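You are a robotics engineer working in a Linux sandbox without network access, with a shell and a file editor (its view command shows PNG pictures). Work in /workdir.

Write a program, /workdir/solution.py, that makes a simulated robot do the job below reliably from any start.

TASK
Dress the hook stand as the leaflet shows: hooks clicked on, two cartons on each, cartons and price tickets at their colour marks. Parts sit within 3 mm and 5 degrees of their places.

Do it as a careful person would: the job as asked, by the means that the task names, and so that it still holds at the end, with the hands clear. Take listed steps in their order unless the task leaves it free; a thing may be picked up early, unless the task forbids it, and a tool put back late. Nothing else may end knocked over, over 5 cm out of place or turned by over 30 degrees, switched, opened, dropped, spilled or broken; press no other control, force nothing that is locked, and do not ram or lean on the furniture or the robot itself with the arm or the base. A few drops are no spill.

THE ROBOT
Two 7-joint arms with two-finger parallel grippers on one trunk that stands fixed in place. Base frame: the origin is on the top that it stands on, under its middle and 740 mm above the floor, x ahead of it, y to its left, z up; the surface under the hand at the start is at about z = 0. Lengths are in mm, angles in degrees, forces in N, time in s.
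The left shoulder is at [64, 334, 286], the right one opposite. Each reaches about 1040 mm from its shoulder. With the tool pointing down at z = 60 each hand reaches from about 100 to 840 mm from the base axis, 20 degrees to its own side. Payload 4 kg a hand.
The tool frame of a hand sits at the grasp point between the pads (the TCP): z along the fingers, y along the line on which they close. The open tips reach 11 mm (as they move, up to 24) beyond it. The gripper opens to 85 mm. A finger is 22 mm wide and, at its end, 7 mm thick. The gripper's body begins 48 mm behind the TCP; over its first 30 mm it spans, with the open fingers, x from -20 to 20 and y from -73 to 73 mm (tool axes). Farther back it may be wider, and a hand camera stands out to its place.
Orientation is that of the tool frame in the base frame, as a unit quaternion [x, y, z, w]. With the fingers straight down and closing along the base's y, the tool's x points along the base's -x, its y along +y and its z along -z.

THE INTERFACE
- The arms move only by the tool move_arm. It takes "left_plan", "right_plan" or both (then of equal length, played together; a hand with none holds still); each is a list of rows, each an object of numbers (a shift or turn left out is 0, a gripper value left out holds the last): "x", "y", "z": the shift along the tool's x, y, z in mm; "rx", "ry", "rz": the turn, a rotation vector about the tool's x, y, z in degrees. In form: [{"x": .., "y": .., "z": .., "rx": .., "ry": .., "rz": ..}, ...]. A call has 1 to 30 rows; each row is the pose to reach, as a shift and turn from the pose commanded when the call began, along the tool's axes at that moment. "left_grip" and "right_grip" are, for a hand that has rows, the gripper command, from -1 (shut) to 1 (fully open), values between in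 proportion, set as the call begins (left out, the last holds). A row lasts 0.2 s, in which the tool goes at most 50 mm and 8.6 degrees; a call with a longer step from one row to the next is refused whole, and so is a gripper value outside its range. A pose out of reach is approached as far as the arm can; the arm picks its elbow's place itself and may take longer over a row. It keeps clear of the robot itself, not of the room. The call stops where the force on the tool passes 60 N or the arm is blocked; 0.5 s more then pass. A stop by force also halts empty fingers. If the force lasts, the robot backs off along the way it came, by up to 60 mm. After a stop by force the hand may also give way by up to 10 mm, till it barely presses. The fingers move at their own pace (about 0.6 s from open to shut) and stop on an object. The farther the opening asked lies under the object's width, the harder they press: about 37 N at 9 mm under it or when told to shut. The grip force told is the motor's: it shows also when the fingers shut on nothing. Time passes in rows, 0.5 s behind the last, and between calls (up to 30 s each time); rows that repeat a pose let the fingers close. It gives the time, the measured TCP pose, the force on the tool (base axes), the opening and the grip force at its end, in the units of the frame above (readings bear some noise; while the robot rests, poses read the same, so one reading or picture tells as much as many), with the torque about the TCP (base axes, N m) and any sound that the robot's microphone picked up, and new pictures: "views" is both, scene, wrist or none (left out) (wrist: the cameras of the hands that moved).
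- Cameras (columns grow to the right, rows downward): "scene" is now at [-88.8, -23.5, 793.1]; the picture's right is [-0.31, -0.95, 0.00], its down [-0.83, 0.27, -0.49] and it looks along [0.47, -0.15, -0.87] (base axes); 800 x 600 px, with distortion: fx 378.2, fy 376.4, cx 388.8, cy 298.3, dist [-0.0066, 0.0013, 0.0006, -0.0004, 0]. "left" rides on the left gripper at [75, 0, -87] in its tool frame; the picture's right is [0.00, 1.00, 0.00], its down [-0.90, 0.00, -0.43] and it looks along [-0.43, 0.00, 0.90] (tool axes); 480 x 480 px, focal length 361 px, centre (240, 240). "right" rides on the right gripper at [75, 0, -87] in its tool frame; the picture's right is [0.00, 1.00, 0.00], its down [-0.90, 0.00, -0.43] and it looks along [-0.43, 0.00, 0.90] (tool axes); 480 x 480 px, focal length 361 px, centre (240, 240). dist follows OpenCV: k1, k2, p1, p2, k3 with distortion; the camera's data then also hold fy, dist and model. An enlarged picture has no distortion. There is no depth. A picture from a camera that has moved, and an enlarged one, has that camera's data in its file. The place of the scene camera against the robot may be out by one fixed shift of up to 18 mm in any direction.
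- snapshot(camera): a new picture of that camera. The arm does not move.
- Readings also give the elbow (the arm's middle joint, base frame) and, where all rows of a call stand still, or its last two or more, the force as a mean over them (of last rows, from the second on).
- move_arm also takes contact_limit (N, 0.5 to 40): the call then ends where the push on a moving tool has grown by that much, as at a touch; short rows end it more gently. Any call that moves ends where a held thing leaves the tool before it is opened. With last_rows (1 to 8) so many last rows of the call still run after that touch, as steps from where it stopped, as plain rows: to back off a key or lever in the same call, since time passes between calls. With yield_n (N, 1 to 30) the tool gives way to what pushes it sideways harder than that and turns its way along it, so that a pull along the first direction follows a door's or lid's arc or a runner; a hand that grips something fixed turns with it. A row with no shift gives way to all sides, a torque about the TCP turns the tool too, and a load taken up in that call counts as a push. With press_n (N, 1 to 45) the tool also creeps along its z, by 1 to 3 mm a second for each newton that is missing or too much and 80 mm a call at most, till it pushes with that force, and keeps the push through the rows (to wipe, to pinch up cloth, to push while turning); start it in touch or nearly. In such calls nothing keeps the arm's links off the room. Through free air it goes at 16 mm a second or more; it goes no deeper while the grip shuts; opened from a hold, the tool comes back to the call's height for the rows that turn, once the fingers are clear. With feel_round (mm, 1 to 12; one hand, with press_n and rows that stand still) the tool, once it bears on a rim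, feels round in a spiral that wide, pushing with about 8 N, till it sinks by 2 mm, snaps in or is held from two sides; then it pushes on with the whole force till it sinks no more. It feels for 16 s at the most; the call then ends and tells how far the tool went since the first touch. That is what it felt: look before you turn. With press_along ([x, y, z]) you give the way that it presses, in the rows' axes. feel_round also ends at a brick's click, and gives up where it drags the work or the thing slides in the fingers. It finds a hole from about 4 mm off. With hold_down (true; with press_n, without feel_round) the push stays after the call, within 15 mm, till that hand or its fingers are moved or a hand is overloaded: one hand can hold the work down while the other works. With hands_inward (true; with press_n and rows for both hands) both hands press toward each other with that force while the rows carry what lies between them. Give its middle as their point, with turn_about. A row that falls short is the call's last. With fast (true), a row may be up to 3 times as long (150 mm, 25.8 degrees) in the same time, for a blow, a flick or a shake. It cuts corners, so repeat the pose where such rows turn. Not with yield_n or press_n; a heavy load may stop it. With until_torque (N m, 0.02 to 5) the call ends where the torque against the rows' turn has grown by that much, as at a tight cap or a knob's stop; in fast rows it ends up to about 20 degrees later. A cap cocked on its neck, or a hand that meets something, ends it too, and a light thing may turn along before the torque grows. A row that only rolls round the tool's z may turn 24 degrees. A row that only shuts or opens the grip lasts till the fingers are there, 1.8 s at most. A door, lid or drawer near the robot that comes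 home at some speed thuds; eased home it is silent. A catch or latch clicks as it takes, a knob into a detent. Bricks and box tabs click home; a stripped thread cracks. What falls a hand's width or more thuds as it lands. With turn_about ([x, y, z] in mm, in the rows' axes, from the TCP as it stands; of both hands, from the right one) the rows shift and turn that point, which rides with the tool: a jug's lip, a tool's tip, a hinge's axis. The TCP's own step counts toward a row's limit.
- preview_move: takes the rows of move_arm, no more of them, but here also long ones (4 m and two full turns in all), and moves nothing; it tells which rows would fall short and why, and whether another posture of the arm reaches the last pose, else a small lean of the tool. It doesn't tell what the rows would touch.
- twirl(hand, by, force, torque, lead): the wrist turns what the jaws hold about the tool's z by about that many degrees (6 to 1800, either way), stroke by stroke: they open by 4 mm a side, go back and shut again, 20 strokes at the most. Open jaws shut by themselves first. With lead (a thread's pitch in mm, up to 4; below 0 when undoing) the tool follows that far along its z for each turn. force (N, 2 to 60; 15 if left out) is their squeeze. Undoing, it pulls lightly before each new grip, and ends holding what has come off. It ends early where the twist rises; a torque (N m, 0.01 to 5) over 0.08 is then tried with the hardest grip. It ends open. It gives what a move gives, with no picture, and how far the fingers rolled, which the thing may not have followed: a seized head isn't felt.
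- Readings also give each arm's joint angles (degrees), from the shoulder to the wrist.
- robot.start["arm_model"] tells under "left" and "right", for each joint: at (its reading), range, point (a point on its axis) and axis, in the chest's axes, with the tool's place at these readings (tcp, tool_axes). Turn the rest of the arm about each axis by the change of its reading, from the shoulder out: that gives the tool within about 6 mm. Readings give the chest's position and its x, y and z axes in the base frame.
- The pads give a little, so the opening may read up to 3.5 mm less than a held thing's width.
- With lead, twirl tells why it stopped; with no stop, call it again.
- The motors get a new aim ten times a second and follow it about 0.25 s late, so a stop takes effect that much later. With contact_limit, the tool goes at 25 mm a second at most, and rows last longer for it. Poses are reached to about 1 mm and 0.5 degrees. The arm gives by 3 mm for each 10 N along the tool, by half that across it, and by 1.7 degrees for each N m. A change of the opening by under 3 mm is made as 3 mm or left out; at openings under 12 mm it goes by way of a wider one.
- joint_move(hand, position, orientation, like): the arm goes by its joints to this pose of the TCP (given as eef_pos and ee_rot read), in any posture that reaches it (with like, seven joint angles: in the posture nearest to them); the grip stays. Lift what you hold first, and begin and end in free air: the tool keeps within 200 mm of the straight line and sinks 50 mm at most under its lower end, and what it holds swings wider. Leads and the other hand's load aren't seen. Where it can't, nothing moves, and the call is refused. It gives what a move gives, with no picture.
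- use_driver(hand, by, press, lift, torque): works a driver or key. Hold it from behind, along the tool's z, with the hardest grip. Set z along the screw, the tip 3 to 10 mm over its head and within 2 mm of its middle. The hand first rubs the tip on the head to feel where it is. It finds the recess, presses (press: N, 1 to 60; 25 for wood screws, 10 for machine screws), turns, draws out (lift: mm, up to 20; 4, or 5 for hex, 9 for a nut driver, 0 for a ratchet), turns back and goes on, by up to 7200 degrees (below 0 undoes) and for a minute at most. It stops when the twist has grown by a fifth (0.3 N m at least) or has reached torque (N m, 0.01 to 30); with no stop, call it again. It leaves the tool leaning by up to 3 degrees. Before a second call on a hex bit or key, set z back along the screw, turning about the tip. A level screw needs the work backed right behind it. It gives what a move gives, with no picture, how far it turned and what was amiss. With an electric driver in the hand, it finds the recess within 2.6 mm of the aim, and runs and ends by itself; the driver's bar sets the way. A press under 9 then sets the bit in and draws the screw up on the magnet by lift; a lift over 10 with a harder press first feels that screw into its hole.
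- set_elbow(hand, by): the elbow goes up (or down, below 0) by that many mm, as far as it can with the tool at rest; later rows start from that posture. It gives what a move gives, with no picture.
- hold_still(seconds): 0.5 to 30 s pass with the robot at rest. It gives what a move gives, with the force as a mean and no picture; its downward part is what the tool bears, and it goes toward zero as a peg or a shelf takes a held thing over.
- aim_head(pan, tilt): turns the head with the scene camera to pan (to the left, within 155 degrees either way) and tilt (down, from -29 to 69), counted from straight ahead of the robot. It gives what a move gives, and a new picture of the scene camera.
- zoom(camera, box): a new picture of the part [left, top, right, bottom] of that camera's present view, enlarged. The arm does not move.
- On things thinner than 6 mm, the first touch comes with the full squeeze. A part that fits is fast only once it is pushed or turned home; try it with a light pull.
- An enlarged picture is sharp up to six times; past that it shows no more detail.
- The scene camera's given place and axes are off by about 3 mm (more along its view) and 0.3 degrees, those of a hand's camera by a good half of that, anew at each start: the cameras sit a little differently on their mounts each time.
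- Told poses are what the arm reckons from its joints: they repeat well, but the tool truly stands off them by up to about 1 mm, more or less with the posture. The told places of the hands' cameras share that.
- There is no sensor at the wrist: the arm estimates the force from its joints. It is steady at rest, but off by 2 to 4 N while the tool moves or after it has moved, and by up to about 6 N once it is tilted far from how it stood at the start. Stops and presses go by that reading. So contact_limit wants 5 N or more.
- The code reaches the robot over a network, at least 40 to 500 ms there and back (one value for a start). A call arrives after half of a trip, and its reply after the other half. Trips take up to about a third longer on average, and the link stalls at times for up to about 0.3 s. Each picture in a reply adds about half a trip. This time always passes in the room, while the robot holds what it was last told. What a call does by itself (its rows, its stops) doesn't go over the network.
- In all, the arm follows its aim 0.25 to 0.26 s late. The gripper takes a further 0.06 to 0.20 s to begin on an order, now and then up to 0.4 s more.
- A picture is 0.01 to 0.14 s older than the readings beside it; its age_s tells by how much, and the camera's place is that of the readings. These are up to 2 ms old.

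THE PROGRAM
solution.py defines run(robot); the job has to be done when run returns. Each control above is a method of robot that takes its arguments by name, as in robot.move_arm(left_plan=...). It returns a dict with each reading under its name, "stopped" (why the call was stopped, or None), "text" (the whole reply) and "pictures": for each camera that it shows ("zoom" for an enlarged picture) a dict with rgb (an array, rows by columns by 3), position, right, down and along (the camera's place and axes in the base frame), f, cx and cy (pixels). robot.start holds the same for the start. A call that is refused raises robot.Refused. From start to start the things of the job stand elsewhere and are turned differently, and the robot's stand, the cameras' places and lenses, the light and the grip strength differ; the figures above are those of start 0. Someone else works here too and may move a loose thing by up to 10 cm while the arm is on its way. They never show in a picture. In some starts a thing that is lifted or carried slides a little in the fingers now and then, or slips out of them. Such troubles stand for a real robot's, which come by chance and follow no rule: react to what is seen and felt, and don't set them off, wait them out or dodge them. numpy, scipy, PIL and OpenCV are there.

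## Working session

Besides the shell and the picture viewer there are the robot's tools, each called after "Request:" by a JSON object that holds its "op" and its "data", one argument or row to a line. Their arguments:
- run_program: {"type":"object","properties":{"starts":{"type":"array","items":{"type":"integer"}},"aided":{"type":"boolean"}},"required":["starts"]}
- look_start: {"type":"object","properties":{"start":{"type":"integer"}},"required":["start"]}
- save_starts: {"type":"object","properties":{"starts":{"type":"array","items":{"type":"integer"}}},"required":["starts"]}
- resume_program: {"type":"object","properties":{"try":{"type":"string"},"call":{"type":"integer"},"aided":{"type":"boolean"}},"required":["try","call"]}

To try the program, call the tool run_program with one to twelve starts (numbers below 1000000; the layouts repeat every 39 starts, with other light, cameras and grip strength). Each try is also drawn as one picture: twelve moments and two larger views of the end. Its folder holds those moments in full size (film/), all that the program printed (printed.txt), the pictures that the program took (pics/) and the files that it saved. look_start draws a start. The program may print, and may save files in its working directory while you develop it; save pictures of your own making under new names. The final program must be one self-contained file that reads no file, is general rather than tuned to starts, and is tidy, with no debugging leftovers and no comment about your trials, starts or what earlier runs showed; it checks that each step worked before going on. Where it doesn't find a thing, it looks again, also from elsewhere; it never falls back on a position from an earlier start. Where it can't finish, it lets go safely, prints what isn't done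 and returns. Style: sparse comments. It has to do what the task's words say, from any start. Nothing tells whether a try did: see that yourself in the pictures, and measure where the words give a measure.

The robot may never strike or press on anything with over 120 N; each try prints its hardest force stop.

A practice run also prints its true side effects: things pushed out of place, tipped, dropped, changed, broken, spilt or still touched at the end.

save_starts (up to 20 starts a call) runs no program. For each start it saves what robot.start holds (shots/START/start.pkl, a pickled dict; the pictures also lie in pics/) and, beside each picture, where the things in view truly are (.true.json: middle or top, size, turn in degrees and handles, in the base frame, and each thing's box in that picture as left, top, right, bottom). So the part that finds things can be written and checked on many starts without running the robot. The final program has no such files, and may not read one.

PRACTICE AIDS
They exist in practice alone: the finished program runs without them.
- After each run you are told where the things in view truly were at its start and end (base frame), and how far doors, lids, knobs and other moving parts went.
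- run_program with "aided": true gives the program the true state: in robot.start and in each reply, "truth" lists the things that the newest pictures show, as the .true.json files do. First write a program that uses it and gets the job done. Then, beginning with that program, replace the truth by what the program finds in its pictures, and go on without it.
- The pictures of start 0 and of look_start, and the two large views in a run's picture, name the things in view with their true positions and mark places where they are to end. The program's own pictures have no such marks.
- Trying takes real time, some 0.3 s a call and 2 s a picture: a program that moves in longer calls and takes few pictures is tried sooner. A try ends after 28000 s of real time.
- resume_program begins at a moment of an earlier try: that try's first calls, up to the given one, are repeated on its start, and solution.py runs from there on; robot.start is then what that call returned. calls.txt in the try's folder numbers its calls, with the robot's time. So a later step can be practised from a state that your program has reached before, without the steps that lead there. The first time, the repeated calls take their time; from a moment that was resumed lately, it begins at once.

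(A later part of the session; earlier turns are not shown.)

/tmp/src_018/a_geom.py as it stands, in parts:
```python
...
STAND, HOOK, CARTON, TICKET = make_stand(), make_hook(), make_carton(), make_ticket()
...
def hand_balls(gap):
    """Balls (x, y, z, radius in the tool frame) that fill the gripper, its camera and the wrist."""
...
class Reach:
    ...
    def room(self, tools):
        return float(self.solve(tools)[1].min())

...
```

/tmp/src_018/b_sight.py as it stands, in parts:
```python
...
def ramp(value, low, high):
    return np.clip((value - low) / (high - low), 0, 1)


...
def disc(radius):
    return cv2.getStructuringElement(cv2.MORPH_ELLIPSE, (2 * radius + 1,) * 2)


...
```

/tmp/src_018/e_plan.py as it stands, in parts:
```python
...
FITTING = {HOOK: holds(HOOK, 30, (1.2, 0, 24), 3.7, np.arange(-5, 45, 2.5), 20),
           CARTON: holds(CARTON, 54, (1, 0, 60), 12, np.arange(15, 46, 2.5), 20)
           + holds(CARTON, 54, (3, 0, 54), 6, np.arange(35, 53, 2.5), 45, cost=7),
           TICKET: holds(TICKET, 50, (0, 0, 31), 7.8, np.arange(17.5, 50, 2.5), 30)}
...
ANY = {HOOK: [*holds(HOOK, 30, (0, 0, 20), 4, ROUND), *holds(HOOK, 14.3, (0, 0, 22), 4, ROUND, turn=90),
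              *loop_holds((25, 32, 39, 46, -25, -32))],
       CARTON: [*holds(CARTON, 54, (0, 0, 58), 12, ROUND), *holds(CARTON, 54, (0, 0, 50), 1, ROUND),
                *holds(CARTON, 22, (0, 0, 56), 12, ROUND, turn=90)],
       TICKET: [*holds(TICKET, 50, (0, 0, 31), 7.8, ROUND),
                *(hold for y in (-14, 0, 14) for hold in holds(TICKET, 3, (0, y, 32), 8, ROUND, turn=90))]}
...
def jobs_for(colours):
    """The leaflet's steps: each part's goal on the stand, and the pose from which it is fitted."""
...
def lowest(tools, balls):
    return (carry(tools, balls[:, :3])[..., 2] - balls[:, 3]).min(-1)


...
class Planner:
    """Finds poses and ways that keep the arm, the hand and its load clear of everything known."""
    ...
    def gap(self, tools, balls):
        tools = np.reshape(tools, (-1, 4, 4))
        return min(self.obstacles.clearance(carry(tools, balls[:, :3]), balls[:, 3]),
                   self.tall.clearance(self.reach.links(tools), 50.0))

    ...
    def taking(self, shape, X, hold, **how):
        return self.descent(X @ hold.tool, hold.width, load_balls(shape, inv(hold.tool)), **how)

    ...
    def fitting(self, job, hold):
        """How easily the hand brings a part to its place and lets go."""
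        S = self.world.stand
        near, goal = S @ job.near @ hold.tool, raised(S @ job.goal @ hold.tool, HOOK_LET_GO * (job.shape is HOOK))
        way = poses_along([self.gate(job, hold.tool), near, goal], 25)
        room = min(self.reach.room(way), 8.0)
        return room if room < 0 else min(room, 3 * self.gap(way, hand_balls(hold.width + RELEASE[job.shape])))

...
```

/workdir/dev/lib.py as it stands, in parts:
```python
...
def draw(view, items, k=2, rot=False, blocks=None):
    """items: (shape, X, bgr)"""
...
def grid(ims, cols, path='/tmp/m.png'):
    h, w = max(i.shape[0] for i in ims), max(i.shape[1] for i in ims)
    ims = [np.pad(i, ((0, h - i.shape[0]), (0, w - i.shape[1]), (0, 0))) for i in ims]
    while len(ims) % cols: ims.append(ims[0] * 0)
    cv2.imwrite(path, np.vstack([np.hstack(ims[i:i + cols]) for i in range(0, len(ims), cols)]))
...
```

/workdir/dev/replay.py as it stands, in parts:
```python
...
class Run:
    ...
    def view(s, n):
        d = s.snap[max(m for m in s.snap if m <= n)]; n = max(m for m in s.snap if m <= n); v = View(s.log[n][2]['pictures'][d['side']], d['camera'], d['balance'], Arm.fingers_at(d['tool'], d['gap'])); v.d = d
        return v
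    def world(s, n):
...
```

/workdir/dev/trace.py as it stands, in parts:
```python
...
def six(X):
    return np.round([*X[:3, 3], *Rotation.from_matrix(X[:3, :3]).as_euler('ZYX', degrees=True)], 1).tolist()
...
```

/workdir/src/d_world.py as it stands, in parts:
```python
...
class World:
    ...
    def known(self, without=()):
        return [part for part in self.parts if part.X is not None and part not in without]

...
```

View /tmp/m.png

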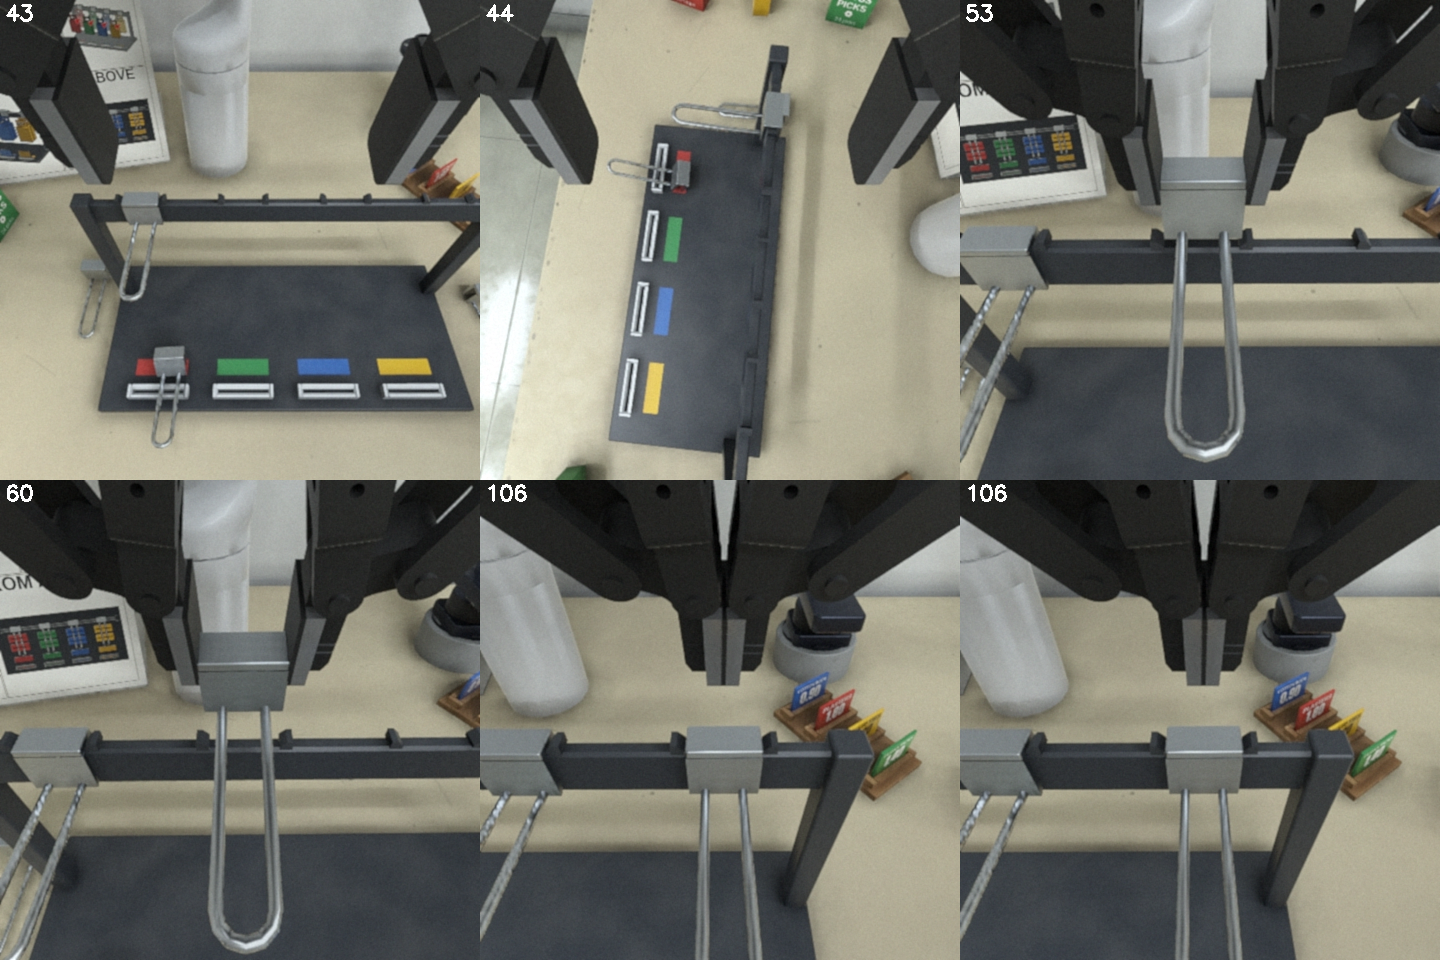

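```bash
cd /workdir && cat > /tmp/t8.py <<'EOF'
import sys,time; sys.path.insert(0,'/workdir/dev')
from replay import *
r=Run('018_start1'); n=[i for i,x in enumerate(r.log) if 'refused' not in x[2]][170]; W=r.world(n)
part=[p for p in W.known() if p.shape is CARTON and p.on_stand is None][0]; print(six(part.X), W.top, W.reach.shoulder)
job=[j for j in jobs_for(W.colours) if j.name=='front yellow carton'][0]
P=Planner(W.reach,W,(part,))
for name,L in (('FIT',FITTING[CARTON]),('ANY',ANY[CARTON])):
  for h in L:
    for tw in CARTON.twins:
        T=part.X@tw@h.tool
        if T[2,2]<-0.3 and h.tool[2,2]<-0.55 and h.width>30:
            print(name,six(h.tool),'room',round(W.reach.room(T),1),'gap',round(P.gap(T,hand_balls(70)),1),'low',round(lowest(T,hand_balls(70)),1),'ease',round(P.taking(CARTON,part.X@tw,h).ease,1),'fit',round(P.fitting(job,h),1))
EOF
python3 /tmp/t8.py | awk 'NR==1 || NR%2==0' | head -70
```

```text
[305.0, -700.0, 11.0, -0.0, -90.0, 0.0] (array([-230., -990.]), array([510., 390.])) [  59.9 -330.   286.1]
FIT [3.5, 0.0, 68.0, 0.0, 17.5, 180.0] room -6.1 gap -59.7 low -16.9 ease -inf fit 6.4
FIT [3.9, 0.0, 67.9, 0.0, 20.0, 180.0] room -6.4 gap -54.2 low -12.1 ease -inf fit 8.0
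FIT [4.2, 0.0, 67.8, 0.0, 22.5, 180.0] room -6.7 gap -51.3 low -7.4 ease -inf fit 8.0
FIT [4.6, 0.0, 67.6, 0.0, 25.0, 180.0] room -6.9 gap -57.0 low -2.6 ease -inf fit 8.0
FIT [4.9, 0.0, 67.5, 0.0, 27.5, 180.0] room -6.5 gap -57.0 low -0.4 ease -inf fit 8.0
FIT [5.2, 0.0, 67.3, 0.0, 30.0, 180.0] room -6.0 gap -50.3 low -0.4 ease -inf fit 8.0
FIT [5.5, 0.0, 67.1, 0.0, 32.5, 180.0] room -5.4 gap -57.7 low -0.4 ease -inf fit 8.0
FIT [5.8, 0.0, 66.9, 0.0, 35.0, 180.0] room -4.8 gap -57.0 low -0.4 ease -inf fit 8.0
FIT [6.1, 0.0, 66.7, 0.0, 37.5, 180.0] room -4.2 gap -52.8 low -0.3 ease -inf fit 8.0
FIT [6.4, 0.0, 66.4, 0.0, 40.0, 180.0] room -3.4 gap -58.5 low -0.3 ease -inf fit 8.0
FIT [6.7, 0.0, 66.2, 0.0, 42.5, 180.0] room -2.6 gap -54.6 low -0.2 ease -inf fit 8.0
FIT [6.9, 0.0, 65.9, 0.0, 45.0, 180.0] room -1.6 gap -59.8 low -0.1 ease -inf fit 5.4
FIT [11.3, 0.0, 65.8, 0.0, 35.0, 180.0] room -4.5 gap -55.9 low 5.1 ease -inf fit 8.0
FIT [11.8, 0.0, 65.4, 0.0, 37.5, 180.0] room -3.8 gap -54.0 low 5.3 ease -inf fit 8.0
FIT [12.3, 0.0, 65.0, 0.0, 40.0, 180.0] room -3.0 gap -57.1 low 5.6 ease -inf fit 8.0
FIT [12.7, 0.0, 64.6, 0.0, 42.5, 180.0] room -2.1 gap -53.0 low 5.8 ease -inf fit 8.0
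FIT [13.2, 0.0, 64.2, 0.0, 45.0, 180.0] room -1.1 gap -58.0 low 6.1 ease -inf fit 4.7
FIT [13.6, 0.0, 63.7, 0.0, 47.5, 180.0] room 0.1 gap -55.8 low 6.4 ease -inf fit 1.5
FIT [14.0, 0.0, 63.3, 0.0, 50.0, 180.0] room 1.4 gap -57.2 low 6.7 ease -inf fit -1.6
FIT [14.4, 0.0, 62.8, 0.0, 52.5, 180.0] room 2.8 gap -53.8 low 7.0 ease -inf fit -4.7
ANY [-7.0, 0.0, 62.7, 0.0, -56.0, 180.0] room 21.8 gap -50.8 low -0.6 ease -inf fit -44.4
ANY [-6.6, 0.0, 63.2, 0.0, -52.0, 180.0] room 25.6 gap -51.3 low -0.8 ease -inf fit -43.1
ANY [-6.2, 0.0, 63.6, 0.0, -48.0, 180.0] room 29.4 gap -54.3 low -1.0 ease -inf fit -40.4
ANY [-5.8, 0.0, 64.0, 0.0, -44.0, 180.0] room 33.1 gap -58.3 low -1.2 ease -inf fit -36.5
ANY [-5.4, 0.0, 64.4, 0.0, -40.0, 180.0] room 33.1 gap -56.5 low -2.4 ease -inf fit -31.6
ANY [-4.9, 0.0, 64.8, 0.0, -36.0, 180.0] room 33.4 gap -52.2 low -11.8 ease -inf fit -26.1
ANY [-4.5, 0.0, 65.1, 0.0, -32.0, 180.0] room 34.0 gap -58.1 low -21.2 ease -inf fit -20.0
ANY [-3.9, 0.0, 65.4, 0.0, -28.0, 180.0] room 34.7 gap -53.7 low -30.6 ease -inf fit -13.5
ANY [-3.4, 0.0, 65.7, 0.0, -24.0, 180.0] room 35.5 gap -56.6 low -39.9 ease -inf fit -6.6
ANY [-2.9, 0.0, 65.9, 0.0, -20.0, 180.0] room 36.3 gap -52.8 low -49.0 ease -inf fit -2.3
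ANY [2.9, 0.0, 65.9, 0.0, 20.0, 180.0] room -6.3 gap -52.8 low -13.1 ease -inf fit 6.4
ANY [3.4, 0.0, 65.7, 0.0, 24.0, 180.0] room -6.9 gap -56.6 low -5.5 ease -inf fit 8.0
ANY [3.9, 0.0, 65.4, 0.0, 28.0, 180.0] room -6.5 gap -53.7 low -1.4 ease -inf fit 8.0
ANY [4.5, 0.0, 65.1, 0.0, 32.0, 180.0] room -5.7 gap -58.1 low -1.4 ease -inf fit 8.0
ANY [4.9, 0.0, 64.8, 0.0, 36.0, 180.0] room -4.7 gap -52.2 low -1.4 ease -inf fit 8.0
ANY [5.4, 0.0, 64.4, 0.0, 40.0, 180.0] room -3.5 gap -56.5 low -1.3 ease -inf fit 8.0
ANY [5.8, 0.0, 64.0, 0.0, 44.0, 180.0] room -2.1 gap -58.3 low -1.2 ease -inf fit 7.3
ANY [6.2, 0.0, 63.6, 0.0, 48.0, 180.0] room -0.4 gap -54.3 low -1.0 ease -44.4 fit 2.3
ANY [6.6, 0.0, 63.2, 0.0, 52.0, 180.0] room 1.7 gap -51.3 low -0.8 ease -inf fit -2.6
ANY [7.0, 0.0, 62.7, 0.0, 56.0, 180.0] room 4.2 gap -50.8 low -0.6 ease -inf fit -7.4
ANY [-16.1, 0.0, 60.9, 0.0, -56.0, 180.0] room 22.1 gap -46.2 low 8.5 ease -inf fit -44.6
ANY [-15.3, 0.0, 61.9, 0.0, -52.0, 180.0] room 25.9 gap -52.5 low 7.9 ease -inf fit -43.1
ANY [-14.4, 0.0, 63.0, 0.0, -48.0, 180.0] room 29.7 gap -54.9 low 7.2 ease -inf fit -40.7
ANY [-13.5, 0.0, 64.0, 0.0, -44.0, 180.0] room 33.5 gap -58.4 low 6.5 ease -inf fit -37.0
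ANY [-12.5, 0.0, 64.9, 0.0, -40.0, 180.0] room 33.8 gap -57.0 low 4.7 ease -inf fit -32.3
ANY [-11.4, 0.0, 65.7, 0.0, -36.0, 180.0] room 34.1 gap -53.1 low -5.3 ease -inf fit -26.8
ANY [-10.3, 0.0, 66.5, 0.0, -32.0, 180.0] room 34.5 gap -57.0 low -15.4 ease -inf fit -20.7
ANY [-9.1, 0.0, 67.1, 0.0, -28.0, 180.0] room 35.2 gap -55.4 low -25.5 ease -inf fit -14.1
ANY [-7.9, 0.0, 67.7, 0.0, -24.0, 180.0] room 36.0 gap -54.6 low -35.4 ease -inf fit -7.1
ANY [-6.6, 0.0, 68.2, 0.0, -20.0, 180.0] room 36.8 gap -54.5 low -45.3 ease -inf fit -2.4
ANY [6.6, 0.0, 68.2, 0.0, 20.0, 180.0] room -6.5 gap -54.5 low -9.4 ease -inf fit 8.0
ANY [7.9, 0.0, 67.7, 0.0, 24.0, 180.0] room -6.9 gap -54.6 low -1.1 ease -inf fit 8.0
ANY [9.1, 0.0, 67.1, 0.0, 28.0, 180.0] room -6.2 gap -55.4 low 3.8 ease -inf fit 8.0
ANY [10.3, 0.0, 66.5, 0.0, 32.0, 180.0] room -5.3 gap -57.0 low 4.4 ease -inf fit 8.0
ANY [11.4, 0.0, 65.7, 0.0, 36.0, 180.0] room -4.2 gap -53.1 low 5.1 ease -inf fit 8.0
ANY [12.5, 0.0, 64.9, 0.0, 40.0, 180.0] room -3.0 gap -57.0 low 5.8 ease -inf fit 8.0
ANY [13.5, 0.0, 64.0, 0.0, 44.0, 180.0] room -1.4 gap -58.4 low 6.5 ease -inf fit 6.0
ANY [14.4, 0.0, 63.0, 0.0, 48.0, 180.0] room 0.4 gap -54.9 low 7.2 ease -inf fit 0.9
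ANY [15.3, 0.0, 61.9, 0.0, 52.0, 180.0] room 2.6 gap -52.5 low 7.9 ease -inf fit -4.0
ANY [16.1, 0.0, 60.9, 0.0, 56.0, 180.0] room 5.3 gap -46.2 low 8.5 ease -inf fit -8.9<string>:1616: UserWarning: Gimbal lock detected. Setting third angle to zero since it is not possible to uniquely determine all angles.
<sys>:0: UserWarning: Gimbal lock detected. Setting third angle to zero since it is not possible to uniquely determine all angles.
```

```bash
cd /workdir && awk '/^\[21[6-9]|^\[22[0-4]|^\[31[0-9]/' runs/018_start1/trace.txt | cut -c1-200; grep -h "  gap " runs/018_start1/trace.txt | cut -c14-60 | sed -n '5,14p'
```

```text
[216  541.7] take yellow [305.0, -700.0, 11.0, -0.0, -90.0, 0.0] worth -8.0 lean [0.0, 88.0, 180.0] 76 2 [305.0, -700.0, 11.0, -0.0, -90.0, 0.0]
[217  543.6] travel 1 [255.2, -699.6, 130.3, -0.3, -1.7, 179.8] [1.  0.4] [-74.  28. -14. 108.   7.  44.  56.] sag 41
[217  543.6]   part [305.8, -699.1, 9.7, 8.0, -89.3, -7.6] [  0.98 120.     1.  ] 1.9
[219  550.8]   gap 53.3 14.1 [0.8 0.2]
[221  554.4]   ! stopped in row 5 (right hand): the held thing left the tool; the commanded pose is now the measured one ['heard: thud']
[221  554.4] TROUBLE stopped in row 5 (right hand): the held thing left the tool; the commanded pose is now the measured one
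[223  557.4] dropped [ 255. -700.    0.]
[223  557.4] ===== front yellow carton
[224  559.9] travel 1 [296.1, -710.0, 409.5, -16.7, -15.6, 179.8] [1.3 0.3] [-76.  11. -13.  78.  -9.  80.  48.] sag 18
[224  559.9] sweep [ 260. -700.   20.] 15
[224  559.9]   found 372 yellow [307.4, -698.0, 10.0, 15.9, -89.7, -13.8] [  0.94 122.     1.  ]
[224  559.9] take yellow [307.4, -698.0, 10.0, 15.9, -89.7, -13.8] worth -8.0 lean [0.0, 88.0, 180.0] 76 2 [305.0, -700.0, 11.0, -0.0, -90.0, 0.0]
[310  741.8] take yellow [305.0, -700.0, 11.0, -0.0, -90.0, 0.0] worth -8.0 lean [0.0, 88.0, 180.0] 76 2 [305.0, -700.0, 11.0, -0.0, -90.0, 0.0]
[311  743.7] travel 1 [253.7, -699.5, 129.7, 0.1, -2.0, -180.0] [0.8 0.1] [-72.  28. -12. 108.   6.  44.  58.] sag 35
[311  743.7]   part [305.4, -700.3, 9.8, 4.5, -89.2, -4.8] [  0.99 120.     1.  ] 1.4
[313  750.9]   gap 53.3 14.3 [0.4 0.2]
[315  754.1]   load False [-0.4, 0.0, 0.4, 0.1, -0.3, 0.1] [  0.98 127.     0.97] 1
[316  755.6] travel 1 [254.6, -699.6, 162.7, -0.2, -1.7, -179.8] [0.6 0.1] [-72.  25. -12. 105.   4.  50.  58.] sag 31
[316  755.6]   load True [-0.0, 0.0, -0.0, 0.0, 0.0, 0.0] [  0.97 126.     0.97] 1
[317  757.4]   ! stopped in row 4 (right hand): the held thing left the tool; the commanded pose is now the measured one ['heard: thud']
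[317  757.4] TROUBLE stopped in row 4 (right hand): the held thing left the tool; the commanded pose is now the measured one
[319  760.7] dropped [ 255. -701.    0.]
[319  760.7] ===== front yellow carton
  gap 53.3 16.6 [0.8 0.2]
  gap 53.3 14.9 [2.6 0.3]
  gap 53.3 14.9 [2.  0.1]
  gap 53.3 14.2 [0.7 0.1]
  gap 53.3 14.6 [0.5 0.3]
  gap 53.3 14.5 [1.  0.4]
  gap 53.3 14.8 [2.2 0.3]
  gap 53.3 14.6 [1.4 0.3]
  gap 53.3 14.6 [0.7 0.2]
  gap 53.3 14.4 [1.  0.5]
```

```bash
cd /workdir && cat > /tmp/t9.py <<'EOF'
import sys,time; sys.path.insert(0,'/workdir/dev')
from replay import *
def tn(r,t): return [i for i,x in enumerate(r.log) if 'refused' not in x[2]][t]
def thin(v,k=3):
    im=cv2.GaussianBlur(np.log(v.rgb.mean(2)+25),(0,0),0.6)
    return cv2.morphologyEx(im,cv2.MORPH_CLOSE,disc(k))-cv2.morphologyEx(im,cv2.MORPH_OPEN,disc(k))
ims=[]
for run,ts in (('018_start0',(84,91)),('018_start7',(44,)),('017_start13',(88,113)),('017_start11',(13,))):
    r=Run(run)
    for t in ts:
        v=r.view(tn(r,t)); a=draw(v,[],.8); T=thin(v); print(run,t,np.median(T).round(3),np.percentile(T,80).round(3))
        ims+= [a,cv2.resize(np.uint8(np.dstack([ramp(T,0.06,0.25)]*3)*255),None,fx=.8,fy=.8,interpolation=cv2.INTER_AREA)]
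grid(ims,4)
EOF
python3 /tmp/t9.py 2>&1 | grep -v Warn
```

```text
018_start0 84 0.005 0.018
018_start0 91 0.006 0.018
replay ended: ValueError('operands could not be broadcast together with shapes (0,) (3,) ')
018_start7 44 0.013 0.027
017_start13 88 0.012 0.031
017_start13 113 0.012 0.029
017_start11 13 0.019 0.036
```

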